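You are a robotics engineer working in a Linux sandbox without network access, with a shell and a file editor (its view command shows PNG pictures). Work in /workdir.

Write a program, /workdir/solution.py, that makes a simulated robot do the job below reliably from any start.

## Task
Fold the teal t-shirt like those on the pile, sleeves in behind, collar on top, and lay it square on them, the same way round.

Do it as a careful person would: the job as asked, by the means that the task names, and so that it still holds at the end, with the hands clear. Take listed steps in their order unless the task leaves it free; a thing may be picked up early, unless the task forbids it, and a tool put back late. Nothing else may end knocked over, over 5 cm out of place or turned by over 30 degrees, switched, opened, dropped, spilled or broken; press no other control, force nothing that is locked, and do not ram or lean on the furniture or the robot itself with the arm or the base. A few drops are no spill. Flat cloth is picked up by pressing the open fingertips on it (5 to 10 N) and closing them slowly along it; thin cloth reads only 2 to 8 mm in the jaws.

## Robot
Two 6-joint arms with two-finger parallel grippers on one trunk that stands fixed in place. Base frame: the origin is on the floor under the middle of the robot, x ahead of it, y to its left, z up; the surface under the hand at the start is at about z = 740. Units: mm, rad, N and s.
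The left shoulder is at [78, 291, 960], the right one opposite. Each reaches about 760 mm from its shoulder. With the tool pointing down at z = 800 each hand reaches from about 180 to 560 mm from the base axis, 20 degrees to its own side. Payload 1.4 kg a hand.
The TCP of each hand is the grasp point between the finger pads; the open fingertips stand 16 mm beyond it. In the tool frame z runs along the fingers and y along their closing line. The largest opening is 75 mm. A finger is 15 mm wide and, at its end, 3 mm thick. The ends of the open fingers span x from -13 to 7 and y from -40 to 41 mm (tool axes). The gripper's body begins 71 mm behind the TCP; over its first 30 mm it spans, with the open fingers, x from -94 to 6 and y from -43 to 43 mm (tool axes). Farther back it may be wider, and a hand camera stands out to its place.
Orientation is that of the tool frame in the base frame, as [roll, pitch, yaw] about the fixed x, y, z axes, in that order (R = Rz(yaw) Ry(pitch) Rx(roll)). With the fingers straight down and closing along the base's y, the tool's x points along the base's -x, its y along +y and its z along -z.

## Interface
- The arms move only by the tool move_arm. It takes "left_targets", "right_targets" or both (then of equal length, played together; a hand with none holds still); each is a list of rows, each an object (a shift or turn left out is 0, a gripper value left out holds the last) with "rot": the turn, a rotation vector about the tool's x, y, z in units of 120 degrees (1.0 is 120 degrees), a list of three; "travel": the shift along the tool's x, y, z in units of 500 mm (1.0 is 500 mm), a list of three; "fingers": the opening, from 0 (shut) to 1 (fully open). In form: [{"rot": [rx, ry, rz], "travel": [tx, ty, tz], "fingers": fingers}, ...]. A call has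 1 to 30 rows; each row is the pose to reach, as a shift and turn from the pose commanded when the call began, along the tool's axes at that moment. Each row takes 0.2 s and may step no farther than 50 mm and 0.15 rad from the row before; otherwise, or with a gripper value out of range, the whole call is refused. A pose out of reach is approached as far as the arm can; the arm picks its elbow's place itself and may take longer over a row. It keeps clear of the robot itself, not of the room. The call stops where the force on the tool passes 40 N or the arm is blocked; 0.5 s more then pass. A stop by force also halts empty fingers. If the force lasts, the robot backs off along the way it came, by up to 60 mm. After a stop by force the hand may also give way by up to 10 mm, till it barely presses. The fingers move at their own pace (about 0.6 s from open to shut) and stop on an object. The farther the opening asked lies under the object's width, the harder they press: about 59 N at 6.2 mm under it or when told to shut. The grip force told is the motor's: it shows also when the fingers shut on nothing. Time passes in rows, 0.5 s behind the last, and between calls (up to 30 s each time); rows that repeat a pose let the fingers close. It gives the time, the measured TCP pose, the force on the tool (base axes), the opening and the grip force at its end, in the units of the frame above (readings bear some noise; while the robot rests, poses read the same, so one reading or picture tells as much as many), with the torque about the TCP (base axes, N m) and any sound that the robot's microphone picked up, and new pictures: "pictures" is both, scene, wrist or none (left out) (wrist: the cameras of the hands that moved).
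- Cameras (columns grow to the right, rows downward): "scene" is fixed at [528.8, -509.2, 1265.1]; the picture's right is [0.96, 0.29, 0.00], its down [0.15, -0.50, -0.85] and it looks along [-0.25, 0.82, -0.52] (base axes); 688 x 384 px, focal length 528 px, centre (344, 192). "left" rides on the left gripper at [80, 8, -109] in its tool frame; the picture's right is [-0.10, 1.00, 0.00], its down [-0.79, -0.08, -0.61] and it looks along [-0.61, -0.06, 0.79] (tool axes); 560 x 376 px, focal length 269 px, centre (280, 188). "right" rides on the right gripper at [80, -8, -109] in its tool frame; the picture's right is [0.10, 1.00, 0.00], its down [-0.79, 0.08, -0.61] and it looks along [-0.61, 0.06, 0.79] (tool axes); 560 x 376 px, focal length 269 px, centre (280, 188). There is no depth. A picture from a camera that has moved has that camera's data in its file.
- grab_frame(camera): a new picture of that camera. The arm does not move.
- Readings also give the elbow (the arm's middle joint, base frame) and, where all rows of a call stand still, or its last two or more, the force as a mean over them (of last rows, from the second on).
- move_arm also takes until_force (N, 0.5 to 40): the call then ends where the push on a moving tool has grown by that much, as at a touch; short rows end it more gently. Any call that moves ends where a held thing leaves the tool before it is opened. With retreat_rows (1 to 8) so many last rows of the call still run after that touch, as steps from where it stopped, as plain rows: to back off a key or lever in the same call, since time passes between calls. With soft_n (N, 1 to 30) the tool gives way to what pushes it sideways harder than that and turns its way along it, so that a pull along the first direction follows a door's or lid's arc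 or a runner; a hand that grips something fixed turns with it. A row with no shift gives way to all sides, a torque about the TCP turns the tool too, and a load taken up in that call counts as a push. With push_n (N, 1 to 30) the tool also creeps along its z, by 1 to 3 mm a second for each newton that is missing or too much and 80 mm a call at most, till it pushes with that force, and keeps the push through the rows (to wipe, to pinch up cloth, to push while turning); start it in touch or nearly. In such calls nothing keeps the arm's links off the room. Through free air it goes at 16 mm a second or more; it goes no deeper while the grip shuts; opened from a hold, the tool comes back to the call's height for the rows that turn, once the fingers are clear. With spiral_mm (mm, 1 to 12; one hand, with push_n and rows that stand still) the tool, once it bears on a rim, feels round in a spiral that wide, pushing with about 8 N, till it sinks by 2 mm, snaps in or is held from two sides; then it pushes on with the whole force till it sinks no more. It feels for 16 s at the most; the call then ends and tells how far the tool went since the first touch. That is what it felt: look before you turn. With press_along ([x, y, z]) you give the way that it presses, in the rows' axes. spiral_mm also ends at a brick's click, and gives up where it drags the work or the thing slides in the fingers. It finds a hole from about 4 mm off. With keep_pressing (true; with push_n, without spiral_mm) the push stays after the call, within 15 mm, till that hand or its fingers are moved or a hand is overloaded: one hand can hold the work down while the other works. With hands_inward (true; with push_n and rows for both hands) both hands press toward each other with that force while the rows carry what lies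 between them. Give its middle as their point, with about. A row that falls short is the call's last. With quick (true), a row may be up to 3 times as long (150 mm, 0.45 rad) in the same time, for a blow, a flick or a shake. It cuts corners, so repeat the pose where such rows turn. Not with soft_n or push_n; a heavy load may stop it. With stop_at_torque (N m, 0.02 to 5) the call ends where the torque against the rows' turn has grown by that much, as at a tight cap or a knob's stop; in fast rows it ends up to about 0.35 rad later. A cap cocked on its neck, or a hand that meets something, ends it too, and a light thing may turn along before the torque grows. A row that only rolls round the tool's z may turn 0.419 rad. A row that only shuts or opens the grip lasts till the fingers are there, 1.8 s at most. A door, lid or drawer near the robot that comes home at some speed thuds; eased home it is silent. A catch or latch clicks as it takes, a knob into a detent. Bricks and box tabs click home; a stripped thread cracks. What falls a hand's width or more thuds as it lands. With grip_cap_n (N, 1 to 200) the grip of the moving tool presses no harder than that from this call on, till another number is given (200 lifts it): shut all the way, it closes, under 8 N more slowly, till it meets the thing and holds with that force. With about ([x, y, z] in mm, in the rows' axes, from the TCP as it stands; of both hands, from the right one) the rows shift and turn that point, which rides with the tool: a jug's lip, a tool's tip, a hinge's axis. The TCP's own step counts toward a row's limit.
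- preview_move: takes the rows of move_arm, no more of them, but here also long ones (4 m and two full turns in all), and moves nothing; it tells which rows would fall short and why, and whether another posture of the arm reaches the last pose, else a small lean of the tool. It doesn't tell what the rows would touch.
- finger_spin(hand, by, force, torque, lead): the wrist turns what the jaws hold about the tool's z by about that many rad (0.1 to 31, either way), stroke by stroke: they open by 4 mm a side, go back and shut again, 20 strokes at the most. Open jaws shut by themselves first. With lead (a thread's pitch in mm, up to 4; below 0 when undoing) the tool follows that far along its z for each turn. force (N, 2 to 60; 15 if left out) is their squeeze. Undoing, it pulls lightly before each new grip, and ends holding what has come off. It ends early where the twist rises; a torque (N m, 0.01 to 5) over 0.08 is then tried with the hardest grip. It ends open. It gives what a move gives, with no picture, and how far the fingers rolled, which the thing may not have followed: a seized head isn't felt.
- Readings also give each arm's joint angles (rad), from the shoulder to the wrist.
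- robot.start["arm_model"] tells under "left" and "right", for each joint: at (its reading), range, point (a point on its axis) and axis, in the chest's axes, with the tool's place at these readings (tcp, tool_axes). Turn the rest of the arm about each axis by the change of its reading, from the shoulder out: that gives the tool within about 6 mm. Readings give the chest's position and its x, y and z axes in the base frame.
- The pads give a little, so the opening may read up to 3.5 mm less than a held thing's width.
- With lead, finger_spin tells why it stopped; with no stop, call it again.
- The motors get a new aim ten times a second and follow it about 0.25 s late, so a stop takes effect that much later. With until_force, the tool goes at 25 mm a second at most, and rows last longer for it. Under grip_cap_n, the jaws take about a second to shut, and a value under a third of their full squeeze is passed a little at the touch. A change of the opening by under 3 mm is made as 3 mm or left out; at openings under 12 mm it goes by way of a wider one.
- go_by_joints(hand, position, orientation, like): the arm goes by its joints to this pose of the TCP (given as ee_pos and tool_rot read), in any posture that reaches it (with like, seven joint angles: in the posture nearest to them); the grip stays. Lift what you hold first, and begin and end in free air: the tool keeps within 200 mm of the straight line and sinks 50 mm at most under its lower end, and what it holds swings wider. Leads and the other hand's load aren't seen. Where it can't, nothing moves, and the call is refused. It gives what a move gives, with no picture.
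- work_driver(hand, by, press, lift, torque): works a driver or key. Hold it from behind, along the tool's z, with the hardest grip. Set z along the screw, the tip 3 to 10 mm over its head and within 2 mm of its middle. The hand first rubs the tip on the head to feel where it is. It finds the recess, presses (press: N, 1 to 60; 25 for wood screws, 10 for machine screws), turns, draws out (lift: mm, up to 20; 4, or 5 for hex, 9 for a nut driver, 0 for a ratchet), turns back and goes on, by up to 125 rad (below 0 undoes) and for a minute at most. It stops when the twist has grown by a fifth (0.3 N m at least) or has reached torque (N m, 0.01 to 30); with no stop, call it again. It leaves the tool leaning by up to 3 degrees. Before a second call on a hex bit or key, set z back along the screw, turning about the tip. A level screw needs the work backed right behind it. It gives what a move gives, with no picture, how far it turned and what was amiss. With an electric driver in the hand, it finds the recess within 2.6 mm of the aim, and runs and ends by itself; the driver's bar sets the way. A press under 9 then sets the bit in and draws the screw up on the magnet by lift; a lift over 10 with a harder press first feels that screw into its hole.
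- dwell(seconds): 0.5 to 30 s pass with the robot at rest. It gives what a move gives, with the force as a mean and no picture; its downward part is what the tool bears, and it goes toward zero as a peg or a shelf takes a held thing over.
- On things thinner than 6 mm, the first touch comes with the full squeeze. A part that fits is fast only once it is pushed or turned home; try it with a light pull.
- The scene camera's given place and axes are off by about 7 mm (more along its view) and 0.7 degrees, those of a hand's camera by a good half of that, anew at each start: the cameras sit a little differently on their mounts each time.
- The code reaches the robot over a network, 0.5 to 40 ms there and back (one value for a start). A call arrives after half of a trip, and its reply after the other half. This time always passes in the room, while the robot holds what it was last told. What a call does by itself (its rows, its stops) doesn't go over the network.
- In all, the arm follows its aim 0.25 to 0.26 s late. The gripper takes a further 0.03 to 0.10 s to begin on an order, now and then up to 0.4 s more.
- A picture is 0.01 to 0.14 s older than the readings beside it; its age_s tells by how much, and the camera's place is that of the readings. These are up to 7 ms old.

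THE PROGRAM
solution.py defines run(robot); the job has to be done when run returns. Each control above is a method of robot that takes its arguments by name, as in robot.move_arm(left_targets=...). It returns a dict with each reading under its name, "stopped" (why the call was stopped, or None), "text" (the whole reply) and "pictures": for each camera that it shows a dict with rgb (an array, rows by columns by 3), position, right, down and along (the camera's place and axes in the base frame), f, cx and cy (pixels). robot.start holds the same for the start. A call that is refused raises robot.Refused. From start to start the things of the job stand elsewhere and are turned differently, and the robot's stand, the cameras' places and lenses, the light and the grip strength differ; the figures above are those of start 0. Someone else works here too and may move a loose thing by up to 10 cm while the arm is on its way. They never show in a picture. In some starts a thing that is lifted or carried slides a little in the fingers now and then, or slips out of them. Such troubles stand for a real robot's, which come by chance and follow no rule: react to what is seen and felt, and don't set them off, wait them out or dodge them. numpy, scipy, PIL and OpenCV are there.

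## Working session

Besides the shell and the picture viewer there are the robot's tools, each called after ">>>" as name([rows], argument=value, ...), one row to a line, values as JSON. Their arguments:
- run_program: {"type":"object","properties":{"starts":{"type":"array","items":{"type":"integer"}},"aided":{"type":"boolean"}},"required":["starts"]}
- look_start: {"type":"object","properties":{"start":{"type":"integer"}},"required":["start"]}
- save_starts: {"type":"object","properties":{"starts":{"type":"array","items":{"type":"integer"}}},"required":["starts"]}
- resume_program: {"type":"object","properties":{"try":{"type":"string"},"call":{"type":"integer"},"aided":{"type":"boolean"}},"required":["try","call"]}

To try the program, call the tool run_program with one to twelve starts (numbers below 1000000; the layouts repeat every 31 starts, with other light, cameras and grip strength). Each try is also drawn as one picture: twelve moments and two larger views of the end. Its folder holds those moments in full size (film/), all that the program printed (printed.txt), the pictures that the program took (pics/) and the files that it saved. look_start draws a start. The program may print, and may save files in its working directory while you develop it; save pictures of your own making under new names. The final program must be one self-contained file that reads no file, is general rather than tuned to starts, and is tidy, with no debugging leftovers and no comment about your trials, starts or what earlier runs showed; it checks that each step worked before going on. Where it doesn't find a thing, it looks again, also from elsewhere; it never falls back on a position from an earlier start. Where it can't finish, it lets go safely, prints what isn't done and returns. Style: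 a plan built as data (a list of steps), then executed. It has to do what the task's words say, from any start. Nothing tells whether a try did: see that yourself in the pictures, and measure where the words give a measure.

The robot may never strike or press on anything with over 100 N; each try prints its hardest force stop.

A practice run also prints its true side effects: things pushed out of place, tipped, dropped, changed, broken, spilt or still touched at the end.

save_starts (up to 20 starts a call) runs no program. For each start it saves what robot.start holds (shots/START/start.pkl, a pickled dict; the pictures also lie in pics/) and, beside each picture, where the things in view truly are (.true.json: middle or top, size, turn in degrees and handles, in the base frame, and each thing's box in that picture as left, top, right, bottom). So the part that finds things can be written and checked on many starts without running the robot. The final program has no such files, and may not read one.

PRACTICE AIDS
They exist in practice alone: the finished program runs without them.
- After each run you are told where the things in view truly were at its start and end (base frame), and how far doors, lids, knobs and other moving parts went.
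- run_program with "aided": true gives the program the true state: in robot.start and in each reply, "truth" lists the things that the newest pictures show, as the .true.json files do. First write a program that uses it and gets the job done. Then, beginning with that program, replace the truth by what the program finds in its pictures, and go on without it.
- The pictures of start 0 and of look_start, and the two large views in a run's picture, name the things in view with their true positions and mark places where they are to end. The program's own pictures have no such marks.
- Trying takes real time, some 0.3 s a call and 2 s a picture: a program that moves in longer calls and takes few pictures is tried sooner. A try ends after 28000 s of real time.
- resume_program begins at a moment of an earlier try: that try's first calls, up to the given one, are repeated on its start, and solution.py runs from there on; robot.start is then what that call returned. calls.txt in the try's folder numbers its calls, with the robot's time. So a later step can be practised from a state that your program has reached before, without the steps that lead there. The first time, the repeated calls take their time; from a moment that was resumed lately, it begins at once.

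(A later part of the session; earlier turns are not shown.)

```bash
cd /workdir; ls; cat mk.py; wc -l p*.py; cat p5_job.py
```

```text
col.py
coldata.pkl
colfit.py
colfit2.py
colfit3.py
cp.py
crop.py
cv.py
dbg.py
dry.py
e10.py
e11.py
e12.py
e13.py
e14.py
e15.py
e16.py
e17.py
e18.py
e19.py
e2.py
e20.py
e21.py
e22.py
e23.py
e24.py
e25.py
e26.py
e27.py
e28.py
e29.py
e3.py
e4.py
e5.py
e6.py
e7.py
e8.py
e9.py
f14.py
f16.py
f18.py
f25.py
f5.py
f8.py
ff.py
fit1.pkl
fit2.pkl
fs.py
ft.py
gg.py
gv.py
gw.py
h1.py
kin.py
ld.py
lg.sh
lib0.py
lib1.py
log.txt
m2.py
mk.py
mont.py
old_p4_049.txt
old_p4_055.txt
ov.py
p1_arm.py
p2_eye.py
p3_move.py
p4_push.py
p5_job.py
pics
rect.py
runs
shots
sl.py
solution.py
sq.py
start0
t1.py
t2.py
t3.py
t4.py
t5.py
top.py
tp.sh
tv.py
u1.py
u2.py
v0.py
v1.py
v2.py
v3.py
v4.py
v5.py
v6.py
w1.py
w2.py
w3.py
w4.py
w5.py
w6.py
w7.py
w8.py
x1.py
x2.py
x3.py
x4.py
x5.py
#!/usr/bin/env python3
# mk.py final | [nopics] [last=N] [x=extra.py] [RUNGLOB:STEP ...]
import sys,glob,zlib,base64
src=''.join(open(f).read() for f in sorted(glob.glob('/workdir/p[0-9]_*.py')));a=sys.argv[1:]
if 'final' not in a:
    st=[base64.b64encode(zlib.compress(open(f,'rb').read())).decode() for x in a if ':' in x for f in glob.glob('/workdir/runs/%s/state%s.pkl'%tuple(x.split(':')))]
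    last=[x[5:] for x in a if x.startswith('last=')]
    src+=''.join(open(x[2:]).read() for x in a if x.startswith('x='))
    src+='\nSTATES=%r\nPICS=%r\nLAST=%s\n'%(st,'nopics' not in a,last[0] if last else None)+open('/workdir/dbg.py').read();print(len(st),'states')
compile(src,'s','exec');open('/workdir/solution.py','w').write(src)
  245 p1_arm.py
  336 p2_eye.py
  115 p3_move.py
  101 p4_push.py
  413 p5_job.py
 1210 total


# ---------------------------------------------------------------- finding and holding the shirt

WORK_SPOT, PILE_SPOT = np.array([450.0, 0.0]), np.array([410.0, -420.0])
GOOD_MATCH = 0.6
TRIES = 4
EMPTY_GAP = 0.6

# How to pinch: the opening to begin with, how deep under the table to aim, the least gap of a good hold.
Pinch = namedtuple('Pinch', 'opening depth least')


class Job:
    """What is known of the shirt and the pile, and the ways to look at them and to take hold."""

    def __init__(self, robot):
        self.arms = Arms(robot)
        self.shirt = Shape(FLAT, Frame(*(WORK_SPOT - [200.0, 0.0]), 10.0))
        self.pile = self.home = None
        self.flat_views, self.earlier_calibration = [], self.arms.calibration

    def views_from(self, poses):
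        if not self.arms.travel(poses, fingers=1, hold=1, pictures='both'):
            self.arms.grip(poses, 1, pictures='both')
        return self.arms.views()

    def look(self, spot, yaw=60.0, distance=300.0, height=380.0):
        """Views of a spot from both hands, one at each side of it."""
        return self.views_from({'left': viewpoint(spot, -yaw, distance, height),
                                'right': viewpoint(spot, yaw, distance, height)})

    def look_right(self, spot, aside, distance=220.0, height=380.0):
        """Views of a spot that only the right hand gets near."""
        yaw = bearing(spot[:2] - ARM_BASE['right'][:2]) + aside
        return self.views_from({'right': viewpoint(spot, yaw, distance, height)})

    def locate(self, views, guess, others):
        """The best fit of a shape, begun where it is expected and at each flower that isn't another shape's."""
        calibration, frames = self.arms.calibration, [guess.frame]
        taken = [shape.marks()[0] for shape in others]
        for view in views:
            for _, frame in view.flowers(calibration, guess.lay.print_height):
                flower = frame.at(FLOWER_U)[:2]
                if all(np.linalg.norm(flower - other) > 60 for other in taken):
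                    frames.append(frame)
                    taken.append(flower)
        fits = [fit_shape(views, guess.moved_to(frame), calibration, others)[0] for frame in frames]
        return max(fits, key=lambda shape: (shape.match + 0.15 * (shape is fits[0])) * shape.plausible())

    def spots_shirt(self, views, guess):
        """Whether these views show the shirt lying that way; if so it is updated. Flat, it also calibrates the arms."""
        others = [self.pile] if self.pile and guess.lay != ON_PILE else []
        found = self.locate(views, guess, others)
        if found.match < GOOD_MATCH or not found.plausible():
            return False
        if found.lay == FLAT:
            if np.linalg.norm(found.outline() - guess.outline(), axis=1).max() > 25:
                self.forget_views()
            self.flat_views += views
            found, self.arms.calibration = fit_shape(self.flat_views, found, self.earlier_calibration, others)
        self.shirt = found
        return True

    def forget_views(self):
        self.flat_views, self.earlier_calibration = [], self.arms.calibration

    def finds_shirt(self, guess):
        """Looks for the shirt where it is expected, and from elsewhere if it doesn't show there."""
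        self.forget_views()
        spot, views = guess.middle(), []
        if guess.lay == ON_PILE:
            for aside in (-35, 55, 10):
                views += self.look_right(spot, aside, 220, 420)
            return self.spots_shirt(views, guess)
        for spot, yaw, height in ((spot, 60, 380), (spot, 25, 400), (WORK_SPOT, 45, 430)):
            views += self.look(spot, yaw, height=height)
            if self.spots_shirt(views, guess):
                return True
        return False

    def look_again(self, guess):
        if not self.finds_shirt(guess):
            raise Trouble("the shirt doesn't lie as it should")

    def undisturbed(self, views):
        """Whether close views still show the shirt where it was."""
        shirt, calibration = self.shirt, self.arms.calibration
        if not edges_in_place(views, shirt, calibration, [self.pile]):
            return False
        return self.spots_shirt(views, shirt) if shirt.lay == FLAT else flower_in_place(views, shirt, calibration)

    def press(self, places, opening, depth):
        """Presses the fingertips on the cloth at the poses that places() gives for the shirt as it lies."""
        arms = self.arms

        def targets():
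            poses = raised(places(self.shirt), -depth)
            return raised(make_room(poses, arms.others(poses), level=True)[0], depth)

        def aloft(poses):
            return apart(raised(poses, 130), 110 * (len(poses) - 1))

        confirmed = False
        for _ in range(TRIES):
            poses = targets()
            arms.travel(aloft(poses), raised(poses, 100), fingers=opening)
            arms.move(raised(poses, 2 * HOVER), step=40.0, level=True, hold=1, pictures='wrist')
            if self.undisturbed(arms.views()) or confirmed:
                poses = targets()
                arms.trim(poses)
                if arms.set_down(poses, depth):
                    return poses
            arms.travel(raised(poses, 110), aloft(poses))
            before = self.shirt.marks()
            self.look_again(self.shirt)
            confirmed = np.linalg.norm(self.shirt.marks() - before, axis=1).max() < 10
        raise Trouble("the hands can't be set down on the cloth")

    def pinch(self, places, how):
        """Presses and closes the fingers. A hand that holds too little cloth tries again a little aside and deeper."""
        arms = self.arms
        for _ in range(2):
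            poses = slack = self.press(places, how.opening, how.depth)
            for attempt, aside in enumerate((5.0, -3.0, 9.0, None)):
                arms.grip(slack, 0)
                slack = {hand: pose for hand, pose in poses.items() if arms.gap(hand) < how.least}
                if not slack:
                    return poses
                if aside is None:
                    break
                arms.grip(slack, how.opening)
                slack = {hand: pose + np.r_[aside * toward(pose[3]), 0, 0, 0] for hand, pose in slack.items()}
                arms.set_down(slack, how.depth + 2 * attempt + 2)
            arms.let_go(poses)
            self.look_again(self.shirt)
        raise Trouble('the fingers get no hold on the cloth')

    def carry(self, keys, step, **options):
        """Moves with cloth in the jaws, and tells whether that went through with the cloth still there."""
        self.arms.move(*keys, step=step, fingers=0, **options)
        return not self.arms.reply['stopped'] and all(self.arms.gap(hand) > EMPTY_GAP for hand in keys[0])

    def release(self, hands, **options):
        """Lets go; a hand that still holds the cloth up lowers it first."""
        poses = {hand: self.arms.pose(hand) for hand in hands if EMPTY_GAP < self.arms.gap(hand) < 15}
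        lowered = {hand: np.r_[pose[:2], TABLE + 65, pose[3:]] for hand, pose in poses.items() if pose[2] > TABLE + 75}
        if lowered:
            self.arms.move(lowered, step=15.0)
        self.arms.let_go(hands, **options)

    def perform(self, action):
        """Runs an action, which may tell how the shirt should lie after it. While it lies as before, tries again."""
        for _ in range(TRIES):
            expected = action(self)
            if expected is None or (expected is not self.shirt and self.finds_shirt(expected)):
                return
            self.look_again(self.shirt)
        raise Trouble('the shirt stays as it was')


# ---------------------------------------------------------------- the steps

def find_shirt(job):
    views = job.arms.views()
    for yaw, distance, height in ((30, 300, 400), (70, 280, 360)):
        views += job.look(WORK_SPOT, yaw, distance, height)
    seat_cameras(job.arms.calibration, views)
    if not job.spots_shirt(views, job.shirt):
        job.look_again(job.shirt)
    job.spots_shirt(job.look(job.shirt.frame.at(280), 65, 260, 310), job.shirt)


def find_pile(job):
    """Looks for the pile with the right hand, then takes it in from two sides."""
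    guess = job.pile or Shape(PILE, Frame(*(PILE_SPOT - [FLOWER_U, 0.0]), 0.0))
    middle = guess.middle()
    for spot in (middle, middle + [0, -130], middle + [100, 60], middle + [-100, 0]):
        guess = job.locate(job.look_right(spot, 10, 270, 420), guess, [job.shirt])
        if guess.match < GOOD_MATCH:
            continue
        guess = job.locate(job.look_right(guess.middle(), -35) + job.look_right(guess.middle(), 55), guess, [job.shirt])
        if guess.match > GOOD_MATCH:
            job.pile = guess
            return
    raise Trouble("the pile can't be seen")


HEM_X, DRAG_U, DRAG_V, SKEW = 228.0, 25.0, 120.0, 10.0


def draw_near(job):
    """Drags the shirt by its hem until the fold lines are within reach.

    One that lies askew is dragged by its farther corner alone, which also sets it straighter."""
    def hem(shirt, pull=0.0, height=0.0):
        frame = shirt.frame
        return {hand: pose_at(frame.at(DRAG_U, side * DRAG_V, height) - [pull, 0, 0], frame.angle)
                for hand, side in zip(HANDS, SIDES) if side * frame.angle < SKEW}

    def way():
        return np.mean([pose[0] for pose in hem(job.shirt).values()]) - HEM_X - DRAG_U

    for _ in range(TRIES):
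        if way() < 25:
            return
        job.press(hem, 0.3, 9)
        shirt, pull = job.shirt, max(way(), 0) + 8
        job.arms.move(hem(shirt, pull, -9), step=12.0, level=True, hold=1)
        job.arms.move(hem(shirt, pull - 8, 30), hem(shirt, pull - 20, 110), step=30.0)
        job.look_again(shirt.moved_to(shirt.frame._replace(x=shirt.frame.x - pull)))
    if way() > 50:
        raise Trouble("the shirt doesn't follow the hands")


# Where a side's fold line is pinched, as u and v at the hem and at the shoulder. The first crease rolls
# outward while the second is made. The lower half is folded narrower, so that the upper half covers it.
FIRST_LINE, SECOND_LINE = ((30.0, 81.0), (392.0, 82.0)), ((30.0, 82.0), (392.0, 89.0))
SIDE_PINCH = Pinch(0.55, 18.0, 1.9)
# The way of that line: inward, height, roll.
SIDE_UP = ((15, 70, 0), (70, 150, 0), (150, 190, 0))
SIDE_DOWN = ((150, 160, 12), (60, 75, 25), (10, 40, 25))
SIDE_OUT = ((0, 30, 25), (-15, 8, 25))


def fold_side(job, side, line, landing):
    """Lifts a fold line until the flap hangs, and lays it down outward over the flap in the frame landing() gives."""
    (hem_u, hem_v), (shoulder_u, shoulder_v) = line
    far, near = HANDS[::side]

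    def hands(frame, inward=0.0, height=0.0, roll=0.0, stretch=3.0, tilt=20.0):
        shoulder = frame.at(shoulder_u + stretch, side * (shoulder_v - inward), height)
        hem = frame.at(hem_u - stretch, side * (hem_v - inward), height)
        return {far: pose_at(shoulder, frame.angle, tilt, -side * roll), near: pose_at(hem, frame.angle, -8, -side * roll / 2)}

    tilt = job.pinch(lambda shirt: hands(shirt.frame, stretch=0), SIDE_PINCH)[far][4]
    start, end = job.shirt.frame, landing(job.shirt.frame)
    up, down, out = ([hands(frame, *key, tilt=tilt) for key in keys]
                     for frame, keys in ((start, SIDE_UP), (start, SIDE_DOWN), (end, SIDE_OUT)))
    if job.carry(up, 30.0, hold=2):
        job.carry(down + out, 22.0, hold=1)
    job.release(HANDS)
    return Shape(ONE_SIDE[side] if job.shirt.lay == FLAT else STRIP, end)


def fold_first_side(job):
    """Folds the side behind that leaves both folds within easy reach, and sets the shirt straight in laying it down."""
    def landing(frame, side):
        return Frame(HEM_X, side * max(0, *(side * frame.at(u)[1] for u, _ in FIRST_LINE)), 0.0)

    def reach(frame, side, v):
        return np.linalg.norm((frame.at(FIRST_LINE[1][0], side * v) - ARM_BASE[HANDS[::side][0]])[:2])

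    def strain(side):
        end = landing(job.shirt.frame, side)
        return max(reach(job.shirt.frame, side, 80), reach(end, -side, 60)) + abs(end.y) / 4

    side = min(SIDES, key=strain)
    return fold_side(job, side, FIRST_LINE, lambda start: landing(start, side))


def fold_second_side(job):
    return fold_side(job, -job.shirt.lay.folded[0], SECOND_LINE, lambda start: start)


HALF_PINCH, HALF_SHARE = Pinch(0.62, 15.0, 3.0), 0.452
# The way of the pinched middle line: ahead, height, roll.
HALF_UP = ((8, 50, 0), (30, 95, 0), (75, 138, 0), (135, 160, 0))
HALF_OVER = ((-25, 165, 10), (-65, 142, 15))
HALF_DOWN = ((-105, 90, 20), (-128, 40, 30), (-140, 14, 30))


def fold_in_half(job):
    """Lifts the strip's middle, carries it ahead, then draws it back over the lower half, which turns under."""
    def hands(shirt, ahead=0.0, height=0.0, roll=0.0, inset=17.0):
        box, length, width = shirt.box()
        u = length * (HALF_SHARE - 0.5) + ahead
        return {hand: pose_at(box.at(u, side * (width / 2 - inset), height), box.angle - 90 * side, 35, side * roll)
                for hand, side in zip(HANDS, SIDES)}

    job.pinch(hands, HALF_PINCH)
    strip = job.shirt
    for keys, step, hold in ((HALF_UP, 30.0, 1), (HALF_OVER, 35.0, 0), (HALF_DOWN, 25.0, 1)):
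        if not job.carry([hands(strip, *key, inset=14) for key in keys], step, hold=hold):
            break
    job.release(HANDS)
    return Shape(BUNDLE, Frame(*strip.frame.at(HALF_DOWN[-1][0] - 15)[:2], strip.frame.angle))


PARKED = {'left': pose_at([380.0, 380.0, 980.0], -20, 15), 'right': pose_at([380.0, -480.0, 1000.0], -10, 15)}
STAGING, LINE_UP = Frame(650.0, 0.0, 5.0), 262.0
SLIDE_U, SLIDE_YAW, SLIDE_DEPTH, SLIDE_LAG = -35.0, -25.0, 5.0, 14.0


def park(job, hands=HANDS):
    job.arms.travel({hand: PARKED[hand] for hand in hands}, fingers=1)


def slide_ahead(job):
    """Slides the folded shirt forward, which leaves room for the pile between it and the robot."""
    def hand(box, ahead=0.0, height=0.0):
        return {'left': pose_at(box.at(SLIDE_U + ahead, 0.0, height), box.angle + SLIDE_YAW, 15)}

    for _ in range(TRIES):
        if miss(job.shirt.box()[0], STAGING, (20, 35, 9)) < 1:
            return
        park(job, ['right'])
        job.press(lambda shirt: hand(shirt.box()[0]), 1.0, SLIDE_DEPTH)
        start = job.shirt.box()[0]
        job.arms.move(hand(STAGING, SLIDE_LAG * np.sign(STAGING.x - start.x), -SLIDE_DEPTH), step=12.0, level=True, hold=1)
        job.arms.let_go(['left'], 50.0, 70.0)
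        job.look_again(job.shirt.carried(start, STAGING))
    raise Trouble("the folded shirt doesn't follow the hand")


def push(job, stroke, poses):
    """Makes a stroke with the hand's poses given for it. Tells whether the fingers got down beside the pile."""
    arms, (hand,) = job.arms, poses[0]
    park(job, [other for other in HANDS if other != hand])
    arms.travel(raised(poses[0], 200), raised(poses[0], 110), fingers=1)
    arms.move(raised(poses[0], 45), poses[0], step=14.0, level=True)
    landed = arms.pose(hand)[2] < TABLE + 18
    if landed:
        arms.move(*poses[1:-1], step=14.0, level=True)
        pose = arms.pose(hand)
        arms.move({hand: pose + np.r_[poses[-1][hand][:3] - poses[-2][hand][:3] + 5 * UP, 0, 0, 0]}, level=True)
    arms.travel(raised({hand: arms.pose(hand)}, 170))
    return landed


def steer_pile(job, goal, tolerance):
    """Pushes the pile to a goal stroke by stroke, and looks after each where it has got to."""
    loaded = job.shirt.lay == ON_PILE
    for _ in range(2 * TRIES):
        start = job.pile.box()[0]
        if miss(start, goal, tolerance) < 1:
            return
        stroke, poses = next_stroke(start, goal, tolerance, *((None, 0) if loaded else (job.shirt.box()[0], 32)))
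        end = stroke.box() if push(job, stroke, poses) else start
        park(job, ['left'])
        if loaded:
            before = job.shirt.box()[0]
            job.look_again(job.shirt.carried(start, end))
            job.pile = job.pile.carried(before, job.shirt.box()[0])
        else:
            job.pile = job.pile.carried(start, end)
            find_pile(job)
    if miss(job.pile.box()[0], goal, tolerance) > 2:
        raise Trouble("the pile doesn't follow the hand")


def fetch_pile(job):
    """Brings the pile into line with the folded shirt, where both hands reach it."""
    job.home, box = job.home or job.pile.box()[0], job.shirt.box()[0]
    steer_pile(job, Frame(*box.at(-LINE_UP)[:2], box.angle), (16, 12, 6))


EDGE_PINCH, EDGE_U, PILE_TOP, LIFT = Pinch(0.62, 15.0, 3.0), 8.0, 42.0, 135.0
LAND_U = 10.0


def lay_on_pile(job):
    """Lifts the folded edge by its corners and draws the shirt over the pile."""
    def hands(box, ahead=0.0, height=0.0, roll=0.0, inset=14.0):
        _, length, width = job.shirt.box()
        u = EDGE_U - length / 2 + ahead
        return {hand: pose_at(box.at(u, side * (width / 2 - inset), height), box.angle - 90 * side, 33, side * roll)
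                for hand, side in zip(HANDS, SIDES)}

    job.pinch(lambda shirt: hands(shirt.box()[0], inset=17), EDGE_PINCH)
    start, pile = job.shirt.box()[0], job.pile.box()[0]
    end = Frame(*pile.at(LAND_U)[:2], pile.angle)
    job.carry([hands(start, 0, 45, 5), hands(start, -8, LIFT, 15)], 20.0)
    job.carry([hands(end, 170, LIFT + 10, 20), hands(end, 90, LIFT + 15, 22)], 20.0)
    job.arms.trim(HANDS)
    job.carry([hands(end, 35, PILE_TOP + 65, 25), hands(end, 10, PILE_TOP + 35, 27), hands(end, 0, PILE_TOP + 14, 27)], 15.0, hold=1)
    job.release(HANDS)
    park(job, ['left'])
    return Shape(ON_PILE, job.pile.frame)


def put_pile_back(job):
    steer_pile(job, job.home, (24, 24, 12))


PLAN = [
    ('find the shirt', find_shirt),
    ('find the pile', find_pile),
    ('draw the shirt within reach', draw_near),
    ('fold the first side and sleeve behind', fold_first_side),
    ('fold the second side and sleeve behind', fold_second_side),
    ('fold the lower half behind', fold_in_half),
    ('slide the folded shirt ahead', slide_ahead),
    ('see where the pile is now', find_pile),
    ('bring the pile within reach of both hands', fetch_pile),
    ('lay the shirt on the pile', lay_on_pile),
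    ('put the pile back in its place', put_pile_back),
    ('take the hands away', park),
]


def execute(job, plan):
    for index, (_, action) in enumerate(plan):
        try:
            job.perform(action)
        except (Trouble, job.arms.robot.Refused) as trouble:
            job.release(HANDS)
            print(f"Stopped, as {trouble}. Not done: {'; '.join(name for name, _ in plan[index:])}.")
            return


def run(robot):
    execute(Job(robot), PLAN)
```

```bash
cd /workdir; cat p4_push.py; cat p3_move.py
```

```text
# ---------------------------------------------------------------- pushing the pile

# The pile slips along the fingers, so it only goes square to the face that is pushed, on a curve that
# depends on where the face is pushed. A face: that way, its distance from the middle, the tightest curve in degrees a mm.
Face = namedtuple('Face', 'way depth bend')
FROM_RIGHT, FROM_LEFT, FROM_FAR = FACES = Face(90, 98.0, 0.3), Face(-90, 91.0, 0.3), Face(180, 122.0, 0.12)
HALF_SIZE, SPREAD, STANDOFF = np.array([118.0, 95.0]), 105.0, 25.0
# Ways to hold the open fingers so that their tips lead: the hand, its heading to the way, its tilt, the tips' height.
Pusher = namedtuple('Pusher', 'hand yaw tilt height')
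PUSHERS = Pusher('right', 180, -8, 5.0), Pusher('left', 0, 35, 7.0), Pusher('right', 0, 35, 7.5)


class Stroke(namedtuple('Stroke', 'start face length swing')):
    """A push of the pile along a steady curve."""

    def box(self, share=1.0):
        swing = share * self.swing
        chord = share * self.length * np.sinc(swing / 360) * toward(self.start.angle + self.face.way + swing / 2)
        return Frame(*(self.start.at(0) + chord)[:2], self.start.angle + swing)

    def shares(self):
        return np.linspace(0, 1, int(self.length / 25) + 2)

    def effort(self):
        return 0.3 + self.length / 300 + 0.4 * (self.swing / self.face.bend / (self.length + 1)) ** 4

    def fingers(self, pusher, share, off, aside, lean):
        """The pushing hand's pose, tilted up to that lean where it has to be; None where it doesn't reach."""
        box = self.box(share)
        face = box._replace(angle=box.angle + self.face.way)
        point = face.at(-self.face.depth - off, aside - SPREAD ** 2 * np.radians(self.swing) / self.length, pusher.height)
        for tilt in np.arange(pusher.tilt, max(pusher.tilt, lean) + 1, 4):
            poses = {pusher.hand: pose_at(point, wrap(face.angle + pusher.yaw), tilt)}
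            if clearances(poses).min() > CLEARANCE:
                return poses
        return None

    def doable(self, lean):
        """The longest part of the stroke that one hand can make, and its poses from standing off to standing off."""
        for aside in (0, -18, 18):
            parts = []
            for pusher in PUSHERS:
                poses = [self.fingers(pusher, 0, STANDOFF, aside, lean)]
                for share in self.shares() if poses[0] else ():
                    pushing, leaving = (self.fingers(pusher, share, off, aside, lean) for off in (0, STANDOFF))
                    if not (pushing and leaving):
                        break
                    poses.append(pushing)
                    if share == 1 or share * self.length > 70:
                        parts.append((self._replace(length=share * self.length, swing=share * self.swing), poses + [leaving]))
            if parts:
                return max(parts, key=lambda part: part[0].length)
        return None


def miss(box, goal, tolerance):
    """How far a frame is from a goal, in units of the tolerance along it, across it and in heading."""
    return np.linalg.norm(np.r_[goal.to_local(box.at(0)), box.angle - goal.angle] / tolerance)


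def room_between(one, other):
    """The gap between two folded shirts with these middles, below zero where they overlap."""
    gaps = []
    for box, neighbour in ((one, other), (other, one)):
        corners = box.to_local(neighbour.to_world(HALF_SIZE * [(1, 1), (1, -1), (-1, -1), (-1, 1)]))
        gaps += list(np.maximum(corners.min(0), -corners.max(0)) - HALF_SIZE)
    return max(gaps)


def closing_stroke(start, goal, tolerance):
    """The one sideways stroke that ends nearest to a goal."""
    chord = start.to_local(goal.at(0))
    face = FROM_RIGHT if chord[1] > 0 else FROM_LEFT
    distance, course = np.linalg.norm(chord) + 1e-3, wrap(bearing(chord) - face.way)
    weights = np.array([np.radians(distance / 2) / tolerance[0], 1 / tolerance[2]]) ** 2
    swing = np.clip(np.average([2 * course, goal.angle - start.angle], weights=weights), -face.bend * distance, face.bend * distance)
    return Stroke(start, face, distance * np.cos(np.radians(course - swing / 2)) / np.sinc(swing / 360), swing)


def next_stroke(start, goal, tolerance, obstacle, lean):
    """The first stroke of the easiest way to a goal that keeps clear of the obstacle, and the hand's poses for it."""
    def cost(strokes):
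        return 2 * max(miss(strokes[-1].box(), goal, tolerance), 0.35) + sum(stroke.effort() for stroke in strokes)

    def clear(strokes):
        boxes = (stroke.box(share) for stroke in strokes for share in stroke.shares()[1:])
        return obstacle is None or all(room_between(box, obstacle) > 8 for box in boxes)

    ways = []
    for pull in [[]] + [[Stroke(start, FROM_FAR, length, swing)] for length in (40, 80, 120) for swing in (0, length * FROM_FAR.bend)]:
        box = pull[0].box() if pull else start
        curves = [Stroke(box, face, length, share * face.bend * length) for face in (FROM_RIGHT, FROM_LEFT)
                  for length in range(80, 340, 40) for share in np.linspace(-1, 1, 15)]
        ways += [pull + [closing_stroke(box, goal, tolerance)]]
        ways += [pull + [curve, closing_stroke(curve.box(), goal, tolerance)] for curve in curves]
    for strokes in filter(clear, sorted(ways, key=cost)[:300]):
        if all(stroke.doable(lean) for stroke in strokes):
            return strokes[0].doable(lean)
    raise Trouble("the pile is out of the hands' reach")


# ---------------------------------------------------------------- moving

ROW_SHIFT, ROW_TURN, ROWS_PER_CALL = 49.0, 8.45, 30
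HOVER, FULL_GAP = 22.0, 75.0


class Arms:
    """Moves the hands through true poses, allowing for the arms' errors and for how they trail."""

    def __init__(self, robot):
        self.robot, self.reply = robot, robot.start
        self.calibration = Calibration()
        self.command = {hand: self.reading(hand) for hand in HANDS}
        self.lag = {hand: np.zeros(6) for hand in HANDS}

    def reading(self, hand):
        return pose_of(*read_tool(self.reply, hand))

    def pose(self, hand):
        return self.calibration.adjust(hand, self.reading(hand), 1)

    def gap(self, hand):
        return self.reply[hand + '_finger_gap']

    def views(self):
        return [View(name, self.reply) for name in self.reply.get('pictures') or {}]

    def trim(self, hands):
        """Takes the hands' present lag behind their command into the moves that follow."""
        for hand in hands:
            self.lag[hand] = self.reading(hand) - self.command[hand]

    def others(self, hands):
        return {hand: pose for hand, pose in self.command.items() if hand not in hands}

    def move(self, *keys, step=25.0, shift=False, level=False, hold=0, **options):
        """Goes through the keys, each a pose for the same hands. Tells whether it got to the last."""
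        hands = list(keys[0])
        others, change = self.others(hands), None
        path, last = [{hand: self.command[hand] for hand in hands}], self.command
        for key in keys:
            key = {hand: self.calibration.adjust(hand, key[hand], -1) - self.lag[hand] for hand in hands}
            key = make_room(key, others, shift, level=level)[0]
            ways = np.array([key[hand] - last[hand] for hand in hands])
            count = int(max(np.linalg.norm(ways[:, :3], axis=1).max() / step, np.linalg.norm(ways[:, 3:], axis=1).max() / 7.5)) + 1
            for share in np.arange(1, count + 1) / count:
                poses = {hand: last[hand] + share * way for hand, way in zip(hands, ways)}
                poses, change = make_room(poses, others, shift, change, level)
                path += split_step(path[-1], poses)
            last = key
        return self.play(path[1:] + path[-1:] * hold, **options)

    def grip(self, hands, opening, **options):
        return self.play([{hand: self.command[hand] for hand in hands}], fingers=opening, **options)

    def play(self, path, fingers=None, pictures=None, **options):
        for first in range(0, len(path), ROWS_PER_CALL):
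            part = path[first:first + ROWS_PER_CALL]
            call = {hand + '_targets': [row(self.command[hand], poses[hand], fingers) for poses in part] for hand in part[0]}
            if pictures and first + ROWS_PER_CALL >= len(path):
                call['pictures'] = pictures
            self.reply = self.robot.move_arm(**call, **options)
            if self.reply['stopped'] or 'out of reach' in self.reply['text']:
                self.command.update({hand: self.reading(hand) for hand in part[0]})
                return False
            self.command.update(part[-1])
        return True

    def travel(self, *keys, **options):
        """A move through free air, which may give way to the robot itself."""
        for hand in keys[0]:
            self.lag[hand] = np.zeros(6)
        return self.move(*keys, step=45.0, shift=True, **options)

    def set_down(self, poses, depth):
        """Presses the fingertips on these places by aiming so deep below them."""
        self.move(raised(poses, HOVER), step=14.0, level=True, hold=1)
        self.trim(poses)
        return self.move(raised(poses, -depth), step=14.0, level=True, hold=1)

    def let_go(self, hands, back=30.0, rise=90.0):
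        """Opens the fingers a little and draws them out of the cloth along their length."""
        self.grip(hands, min(1.0, max(0.3, *(self.gap(hand) / FULL_GAP for hand in hands))))
        drawn = {}
        for hand in hands:
            pose = self.calibration.adjust(hand, self.command[hand] + self.lag[hand], 1)
            drawn[hand] = pose - np.r_[back * tool_of(pose)[1][:, 2], 0, 0, 0]
        self.move(drawn, step=20.0)
        self.move(raised(drawn, rise), step=40.0, shift=True)


def row(start, pose, fingers):
    (origin, axes), (tcp, turned) = tool_of(start), tool_of(pose)
    target = {'travel': ((tcp - origin) @ axes / 500).tolist(), 'rot': (turn_between(axes, turned) @ axes / 120).tolist()}
    return target if fingers is None else {**target, 'fingers': float(fingers)}


def split_step(start, end):
    """The poses from start to end in steps that one row may take."""
    size = 0.0
    for hand in end:
        (origin, axes), (tcp, turned) = tool_of(start[hand]), tool_of(end[hand])
        size = max(size, np.linalg.norm(tcp - origin) / ROW_SHIFT, np.linalg.norm(turn_between(axes, turned)) / ROW_TURN)
    count = 1 if size < 1 else int(1.2 * size) + 1
    return [{hand: start[hand] + (end[hand] - start[hand]) * (index + 1) / count for hand in end} for index in range(count)]


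def viewpoint(spot, yaw, distance=300.0, height=380.0):
    """The pose from which a hand's camera has a spot in the part of its picture that the fingers leave free."""
    pose = pose_at(np.zeros(3), yaw, np.degrees(np.arctan2(distance, height)) - 19)
    camera = np.r_[spot[:2], TABLE + height] - distance * toward(yaw)
    pose[:3] = camera - tool_of(pose)[1] @ (CAMERA - FINGERTIP)
    return pose
```

```bash
cd /workdir; cat p1_arm.py; cat dbg.py
```

```text
"""Fold a t-shirt like those on the pile and lay it square on them.

The shirt lies face up. Each fold is made by pinching the fold line with both hands, lifting it and
laying it down over the hanging flap, which so ends up behind. The right hand then takes the folded
shirt by its right edge and draws it onto the pile.

Units are mm and degrees. A hand's pose is [x, y, z, yaw, tilt, roll]: the place of its fingertips,
its heading, and how far the fingers lean toward that heading and to the left of it.
On a shirt, u runs from the hem to the collar and v from its middle line to the left.
"""
from collections import namedtuple

import cv2
import numpy as np
from scipy.optimize import least_squares
from scipy.spatial.transform import Rotation

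TABLE = 740.0
UP = np.array([0.0, 0.0, 1.0])
HANDS = ('left', 'right')


class Trouble(Exception):
    """A step did not work and can't be put right."""


# ---------------------------------------------------------------- geometry

def toward(angle):
    return np.array([np.cos(np.radians(angle)), np.sin(np.radians(angle)), 0.0])


def bearing(vector):
    return np.degrees(np.arctan2(vector[1], vector[0]))


def wrap(angle):
    return (angle + 180) % 360 - 180


def turn(rotation_vector):
    return Rotation.from_rotvec(np.radians(rotation_vector)).as_matrix()


def turn_between(start, end):
    return np.degrees(Rotation.from_matrix(end @ start.T).as_rotvec())


class Frame(namedtuple('Frame', 'x y angle')):
    """Axes u and v that lie on the table."""

    def at(self, u, v=0.0, height=0.0):
        return np.array([self.x, self.y, TABLE + height]) + u * toward(self.angle) + v * toward(self.angle + 90)

    def axes(self):
        return np.array([toward(self.angle)[:2], toward(self.angle + 90)[:2]])

    def to_world(self, points):
        return np.asarray(points) @ self.axes() + [self.x, self.y]

    def to_local(self, points):
        return (np.asarray(points)[..., :2] - [self.x, self.y]) @ self.axes().T


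# ---------------------------------------------------------------- the arms' build

ARM_BASE = {'left': np.array([60.0, 300.0, 960.0]), 'right': np.array([60.0, -300.0, 960.0])}
UPPER_ARM, FOREARM, ELBOW_KINK, WRIST_LINK = 264.0, 252.2, 0.24, 74.0
FINGERTIP = np.array([-3.0, 0.0, 16.0])
WRIST = np.array([-44.0, 0.0, -166.4])
CAMERA = np.array([80.0, 0.0, -109.0])
FINGERS_DOWN = np.diag([-1.0, 1.0, -1.0])
# Balls that cover an arm: link (tool, wrist, forearm, upper arm), centre in the link's axes, radius.
BALLS = np.array([
    [0, -4, 37, 1, 22], [0, -4, -37, 1, 22], [0, -81, 52, -60, 26], [0, -81, -52, -60, 26],
    [0, -1, 59, -54, 19], [0, -1, -59, -54, 19], [0, -43, 0, -155, 43], [0, 90, 0, -121, 21],
    [1, -3, 0, -9, 46], [1, -66, 0, -4, 49], [1, -2, 0, -69, 61],
    [2, -8, 0, 221, 55], [2, -24, 0, 163, 46], [2, -51, 0, 25, 93], [3, 3, 0, 172, 55]], float)
HAND_BALLS = 11
CLEARANCE = 15.0


def pose_at(point, yaw, tilt=0.0, roll=0.0):
    return np.r_[point, yaw, tilt, roll].astype(float)


def raised(poses, height):
    return {hand: pose + np.r_[height * UP, 0, 0, 0] for hand, pose in poses.items()}


def apart(poses, distance):
    """The poses shifted each to its hand's own side."""
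    return {hand: pose + [0, np.sign(ARM_BASE[hand][1]) * distance, 0, 0, 0, 0] for hand, pose in poses.items()}


def tool_of(pose):
    """The TCP and the tool's axes for a pose."""
    axes = Rotation.from_euler('ZXY', [pose[3], pose[5], -pose[4]], degrees=True).as_matrix() @ FINGERS_DOWN
    return pose[:3] - axes @ FINGERTIP, axes


def pose_of(tcp, axes):
    yaw, roll, pitch = Rotation.from_matrix(axes @ FINGERS_DOWN).as_euler('ZXY', degrees=True)
    return pose_at(tcp + axes @ FINGERTIP, yaw, -pitch, roll)


class Posture:
    """How an arm stands when its tool is at a given place."""

    def __init__(self, hand, tcp, axes):
        wrist, base = tcp + axes @ WRIST, ARM_BASE[hand]
        out = toward(bearing(wrist - base))
        across = np.array([-out[1], out[0], 0.0])

        def link(origin, lean):
            sin, cos = np.sin(lean), np.cos(lean)
            return np.array([out * cos - UP * sin, across, out * sin + UP * cos, origin]).T

        pitch = np.arctan2(axes[:, 2] @ out, axes[2, 2]) % (2 * np.pi)
        last = link(wrist, pitch)
        shoulder, knuckle = base + 20 * out, wrist - WRIST_LINK * last[:, 2]
        span = knuckle - shoulder
        length = np.linalg.norm(span)
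        bend = np.arccos(np.clip((length ** 2 - UPPER_ARM ** 2 - FOREARM ** 2) / (2 * UPPER_ARM * FOREARM), -1, 1))
        lean = np.arctan2(span @ out, span[2]) - np.arctan2(FOREARM * np.sin(bend), UPPER_ARM + FOREARM * np.cos(bend))
        upper = link(shoulder, lean)
        elbow = shoulder + UPPER_ARM * upper[:, 2]
        spin = np.arctan2(np.linalg.det([last[:, 0], axes[:, 0], axes[:, 2]]), last[:, 0] @ axes[:, 0])
        self.links = np.array([np.c_[axes, tcp], last, link(elbow, lean + bend), upper])
        self.joints = [(UP, base), (across, shoulder), (across, elbow), (across, knuckle),
                       (last[:, 0], wrist), (axes[:, 2], wrist)]
        self.slack = min(UPPER_ARM + FOREARM - length, 200 * min(
            lean + 1.5, 3.05 - bend - ELBOW_KINK, 1.536 - abs(pitch - lean - bend - ELBOW_KINK),
            1.53 - abs(np.arcsin(axes[:, 2] @ across)), 2.06 - abs(spin)))

    def balls(self):
        return np.einsum('kij,kj->ki', self.links[BALLS[:, 0].astype(int)], np.c_[BALLS[:, 1:4], np.ones(len(BALLS))])


def clearances(poses):
    """Room left to the joints' ends, the trunk, the table and the other arm."""
    room, balls, radius = [], [], BALLS[:, 4]
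    for hand, pose in poses.items():
        posture = Posture(hand, *tool_of(pose))
        balls.append(posture.balls())
        x, y, z = balls[-1][:HAND_BALLS].T
        outside = np.c_[x - 154, abs(y) - 427, z - 854]
        beam = np.linalg.norm(np.maximum(outside, 0), axis=1) + np.minimum(outside.max(1), 0)
        column = np.linalg.norm([x - 44, abs(y) - 300, np.maximum(z - 968, 0)], axis=0) - 63
        room += [posture.slack, (np.minimum(beam, column) - radius[:HAND_BALLS]).min(),
                 (z - radius[:HAND_BALLS])[2:].min() - TABLE + 40]
    if len(balls) == 2:
        room.append((np.linalg.norm(balls[0][:, None] - balls[1], axis=-1) - radius - radius[:, None]).min() + 11)
    return np.array(room)


def make_room(poses, others, shift=False, guess=None, level=False):
    """The nearest poses that leave room, and the change made.

    The hands are turned; with shift they are also moved, and with level they keep their roll."""
    hands = list(poses)
    wanted = np.array([poses[hand] for hand in hands])
    first = 0 if shift else 3
    weights = np.tile([0.03, 0.03, 0.03, 0.2, 0.1, 3.0 if level else 0.15][first:], len(hands))

    def changed(change):
        return dict(zip(hands, wanted + np.pad(change.reshape(len(hands), -1), ((0, 0), (first, 0)))))

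    def lack(change):
        return np.minimum(clearances({**others, **changed(change)}) - CLEARANCE, 0)

    change = np.zeros(len(weights))
    if lack(change).any():
        offset = 5.0  # keeps the solver's first steps from being tiny
        change = least_squares(lambda x: np.r_[weights * (x - offset), lack(x - offset)],
                               (change if guess is None else guess) + offset,
                               xtol=1e-3, ftol=1e-3, max_nfev=30).x - offset
    return changed(change), change


# ---------------------------------------------------------------- how far the readings are off

SEAT_SHIFT, SEAT_TURN = 2.6, 0.2


def _swing(axis, pivot, point):
    return np.r_[np.radians(np.cross(axis, point - pivot)), axis]


def _slide(direction):
    return np.r_[direction, 0.0, 0.0, 0.0]


def error_modes(hand, tcp, axes, point, camera=False):
    """Ways in which an arm differs from its readings, each at its usual size.

    A column tells how a point that rides on the tool shifts and turns. The first is the arm's flex
    under its own weight; then come offsets of the joints and the base, slow drifts across the table,
    and the seat of the camera."""
    joints = Posture(hand, tcp, axes).joints
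    home = ARM_BASE[hand] + [420.0, 0.0, -170.0]
    home_joints = Posture(hand, home, FINGERS_DOWN).joints

    def flex(index, load):
        axis, pivot = joints[index]
        return _swing(axis, pivot, point) * (np.cross(UP, load - pivot) @ axis) / 300

    mass = tcp - 100 * axes[:, 2]
    modes = [0.56 * flex(1, joints[2][1]) + 0.33 * flex(2, mass) + 1.08 * flex(3, mass) + 2.34 * flex(4, mass)
             + _swing(np.array([0.0, -0.5, 0.0]), ARM_BASE[hand], point) + _slide([2.0, 0.0, -2.0])]
    modes += [0.35 * flex(3, mass), 0.5 * flex(4, mass)]
    for size, joint, at_home in zip((0.4, 0.4, 0.3, 2.2, 2.0, 2.0), joints, home_joints):
        modes.append(size * (_swing(*joint, point) - _slide(_swing(*at_home, home)[:3])))
    for axis in np.eye(3):
        modes += [3 * _slide(axis), 0.3 * _swing(axis, ARM_BASE[hand], point), 0.3 * _swing(axis, tcp, point)]
        for distance in (tcp - [420.0, 0.0, 950.0]) / 200:
            modes += [0.12 * distance * _swing(axis, tcp, point), 1.2 * distance * _slide(axis)]
    modes += [camera * SEAT_SHIFT * _slide(axis) for axis in axes.T]
    modes += [camera * SEAT_TURN * _swing(axis, point, point) for axis in axes.T]
    return np.array(modes).T


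MODES = 42
SCENE_MODES = np.diag([5.0, 5.0, 5.0, 0.45, 0.45, 0.45])
UNKNOWNS = {'left': slice(0, MODES), 'right': slice(MODES, 2 * MODES), 'scene': slice(2 * MODES, 2 * MODES + 6)}


class Calibration:
    """A Gaussian belief about the errors of both arms and of the scene camera."""

    def __init__(self):
        self.mean = np.zeros(2 * MODES + 6)
        self.precision = np.eye(len(self.mean))
        for flex in (0, MODES):
            self.mean[flex], self.precision[flex, flex] = 1.0, 50.0

    def observe(self, jacobian, values, noise):
        self.precision = self.precision + jacobian.T @ jacobian / noise ** 2
        self.mean = self.mean + np.linalg.solve(self.precision, jacobian.T @ (values - jacobian @ self.mean) / noise ** 2)

    def adjust(self, hand, pose, sign):
        """The true pose for one that is read (sign 1), or the reading for a true one (sign -1)."""
        tcp, axes = tool_of(pose)
        error = sign * error_modes(hand, tcp, axes, tcp) @ self.mean[UNKNOWNS[hand]]
        return pose_of(tcp + error[:3], turn(error[3:]) @ axes)


# ================= debugging wrapper (not part of the final program)
import pickle,time,base64,zlib,traceback,copy
np.set_printoptions(linewidth=200,suppress=True,precision=1)
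_log=open('log.txt','w');_N=[0];_step=[''];_cnt=[0];_T={};_t0=time.time()
def log(*a): _log.write(' '.join(str(x) for x in a)+'\n');_log.flush()
def _f(x): return ','.join('%.0f'%v for v in x)
STARTS={0: [289, 167, 989, 311, -119, 984], 1: [265, 61, 1002, 342, -197, 953], 2: [313, 112, 954, 256, -98, 1012], 3: [331, 217, 980, 272, -33, 988], 4: [322, 80, 953, 356, -169, 953], 5: [284, 177, 1017, 316, -112, 953], 6: [316, 104, 954, 296, -151, 1019], 7: [269, 44, 954, 292, -162, 1017], 8: [362, 159, 953, 320, -95, 953], 9: [265, 65, 1004, 351, -177, 953], 10: [355, 278, 952, 268, -54, 991], 11: [300, 147, 1024, 381, -186, 953], 12: [324, 227, 953, 268, -67, 1014], 13: [343, 198, 953, 320, -98, 953], 14: [345, 255, 976, 269, -49, 953], 15: [336, 210, 953, 318, -97, 953], 16: [321, 88, 954, 354, -173, 953], 17: [268, 45, 954, 296, -152, 1025], 18: [293, 160, 991, 271, -39, 954], 19: [264, 74, 979, 317, -234, 1000], 20: [377, 216, 953, 312, -117, 953], 21: [262, 81, 1016, 299, -146, 987], 22: [316, 234, 1008, 268, -43, 952], 23: [295, 156, 1009, 326, -74, 953], 24: [269, 44, 953, 381, -288, 952], 25: [290, 164, 990, 317, -102, 953], 26: [346, 248, 976, 268, -46, 953], 27: [304, 132, 952, 289, -166, 1003], 28: [272, 34, 953, 338, -204, 982], 29: [305, 139, 982, 307, -131, 953], 30: [315, 108, 953, 356, -170, 953]}
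def layout(st): return min(STARTS,key=lambda k:np.linalg.norm(np.r_[st["left_ee_pos"],st["right_ee_pos"]]-STARTS[k]))
class Spy:
    def __init__(s,r): s.r=r;s.start=r.start;s.Refused=r.Refused;s.note(r.start)
    def note(s,l):
        for t in l.get('truth') or []:
            _T['shirt' if 'own_corners' in t else ('top' if t['centre'][2]>765 else 'low') if t['name'].startswith('folded') else t['name']]=t
        for c,p in (l.get('pictures') or {}).items(): cv2.imwrite('%s%d_%s.jpg'%(_step[0],_cnt[0],c),p['rgb'][...,::-1])
        if l.get('pictures'): _cnt[0]+=1
    def __getattr__(s,n):
        def call(**k):
            l=getattr(s.r,n)(**k);_N[0]+=1;s.note(l)
            x=[t for t in l['text'].split('\n') if not t.startswith(('clock','left_','right_','chest','left joints','right joints','stops so far'))]
            if x: log('  NOTE',_N[0],x)
            return l
        return call
_play=Arms.play;WATCH=[0]
def play(s,path,fingers=None,pictures=None,**o):
    extra=(fingers==0 or isinstance(fingers,list)) and not pictures and PICS
    if extra: pictures='both'
    worst=min(clearances({**s.others(p),**p}).min() for p in path)
    r=_play(s,path,fingers,pictures,**o)
    if extra and 'left' not in path[0] and WATCH[0]: cv2.imwrite('%s%d_left.jpg'%(_step[0],_cnt[0]-1),s.robot.r.grab_frame(camera='left')['pictures']['left']['rgb'][...,::-1]);_N[0]+=1
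    log('   c%d t%.0f'%(_N[0],s.reply['clock']),'[%s%d]'%(_step[0],_cnt[0]-1) if pictures else '','TIGHT%.0f'%worst if worst<5 else '',*['| %s %s lag %s F%s g%.1f'%(h[0],_f(s.pose(h)),_f(s.reading(h)-s.command[h]),_f(s.reply[h+'_wrist_force']),s.gap(h)) for h in path[0]])
    return r
Arms.play=play
_loc=Job.locate
def locate(s,views,guess,others):
    f=_loc(s,views,guess,others);log('  locate',len(views),f.numbers,'m%.2f'%f.match,*(['box',np.r_[f.box()[0],f.box()[1:]]] if len(f.lay.folded)==2 else []))
    pickle.dump((views,guess,s.arms.calibration,others,f),open('fit_%s%d.pkl'%(_step[0],_cnt[0]-1),'wb'))
    return f
Job.locate=locate
_und=Job.undisturbed
def und(s,v):
    r=_und(s,v);log('  undisturbed',r);return r
Job.undisturbed=und
_push=push
def push(job,stroke,poses):
    log('  PUSH',np.array(stroke.start),'way %d L %.0f swing %.0f'%(stroke.face.way,stroke.length,stroke.swing),'->',np.array(stroke.box()),list(poses[0]),list(poses[0].values())[0],'| truth',*[_f(_T[k]['centre'][:2]+[_T[k]['yaw']+90]) for k in('top','low') if k in _T])
    return _push(job,stroke,poses)
WATCHING=globals().get('WATCHING',0)
class _P:
    @staticmethod
    def pack(o):
        if isinstance(o,(Frame,Lay)): return (type(o).__name__,[_P.pack(x) for x in o])
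        if isinstance(o,(Job,Arms,Shape,Calibration,View)): return (type(o).__name__,{k:_P.pack(v) for k,v in o.__dict__.items() if k not in('robot','reply')})
        if isinstance(o,(list,tuple)): return (type(o).__name__,[_P.pack(x) for x in o])
        return ('raw',o)
    @staticmethod
    def unpack(x):
        k,v=x
        if k=='raw': return v
        if k in('list','tuple'): return {'list':list,'tuple':tuple}[k](_P.unpack(y) for y in v)
        if k in('Frame','Lay'): return globals()[k](*[_P.unpack(y) for y in v])
        o=globals()[k].__new__(globals()[k]);o.__dict__.update({a:_P.unpack(b) for a,b in v.items()});return o
class pickle:
    import pickle as p
    dump=staticmethod(lambda o,f:pickle.p.dump(_P.pack(o),f));loads=staticmethod(lambda b:_P.unpack(pickle.p.loads(b)))
_perform=Job.perform;Job.perform=lambda s,a:a(s)
def _wrap(i,name,fn):
    def step(job):
        _step[0]='ABCDEFGHIJKLMNO'[i];_cnt[0]=0;log('STEP',_step[0],name)
        try: _perform(job,fn)
        except Exception as e: log('  FAILED',traceback.format_exc() if not isinstance(e,Trouble) else e);raise
        finally:
            t=_T.get('shirt')
            if t: log('  truth own',np.array(t['own_corners'],int).tolist(),'ext',np.array(t['corners'],int)[:,:2].tolist(),'neck',_f(t['neck']),'top',t['top_z'],'| piles',*[_f(_T[k]['centre'][:2]+[_T[k]['yaw']+90]) for k in('top','low') if k in _T])
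        j=copy.copy(job);j.flat_views=[];j.earlier_calibration=job.arms.calibration
        pickle.dump((job.arms.reply['clock'],list(job.arms.reply['right_ee_pos']),i+1,_N[0],j),open('state%s.pkl'%_step[0],'wb'));log('  END',_step[0],'call',_N[0],'real %.0f'%(time.time()-_t0))
    return name,step
def run(robot):
    _step[0]='S';spy=Spy(robot);job=Job(spy);first=0
    for b in STATES:
        clock,pos,i,n,j=pickle.loads(zlib.decompress(base64.b64decode(b)))
        if abs(clock-robot.start['clock'])<.5 and np.allclose(pos,robot.start['right_ee_pos'],atol=1):
            j.arms.robot=spy;j.arms.reply=robot.start;job.__dict__.update(j.__dict__);first=i;_N[0]=n
    assert first or robot.start['clock']<1
    if 'variant' in globals(): log('  variant',variant(layout(robot.start) if not first else None))
    execute(job,[_wrap(i,*s) for i,s in enumerate(PLAN)][first:LAST])
```

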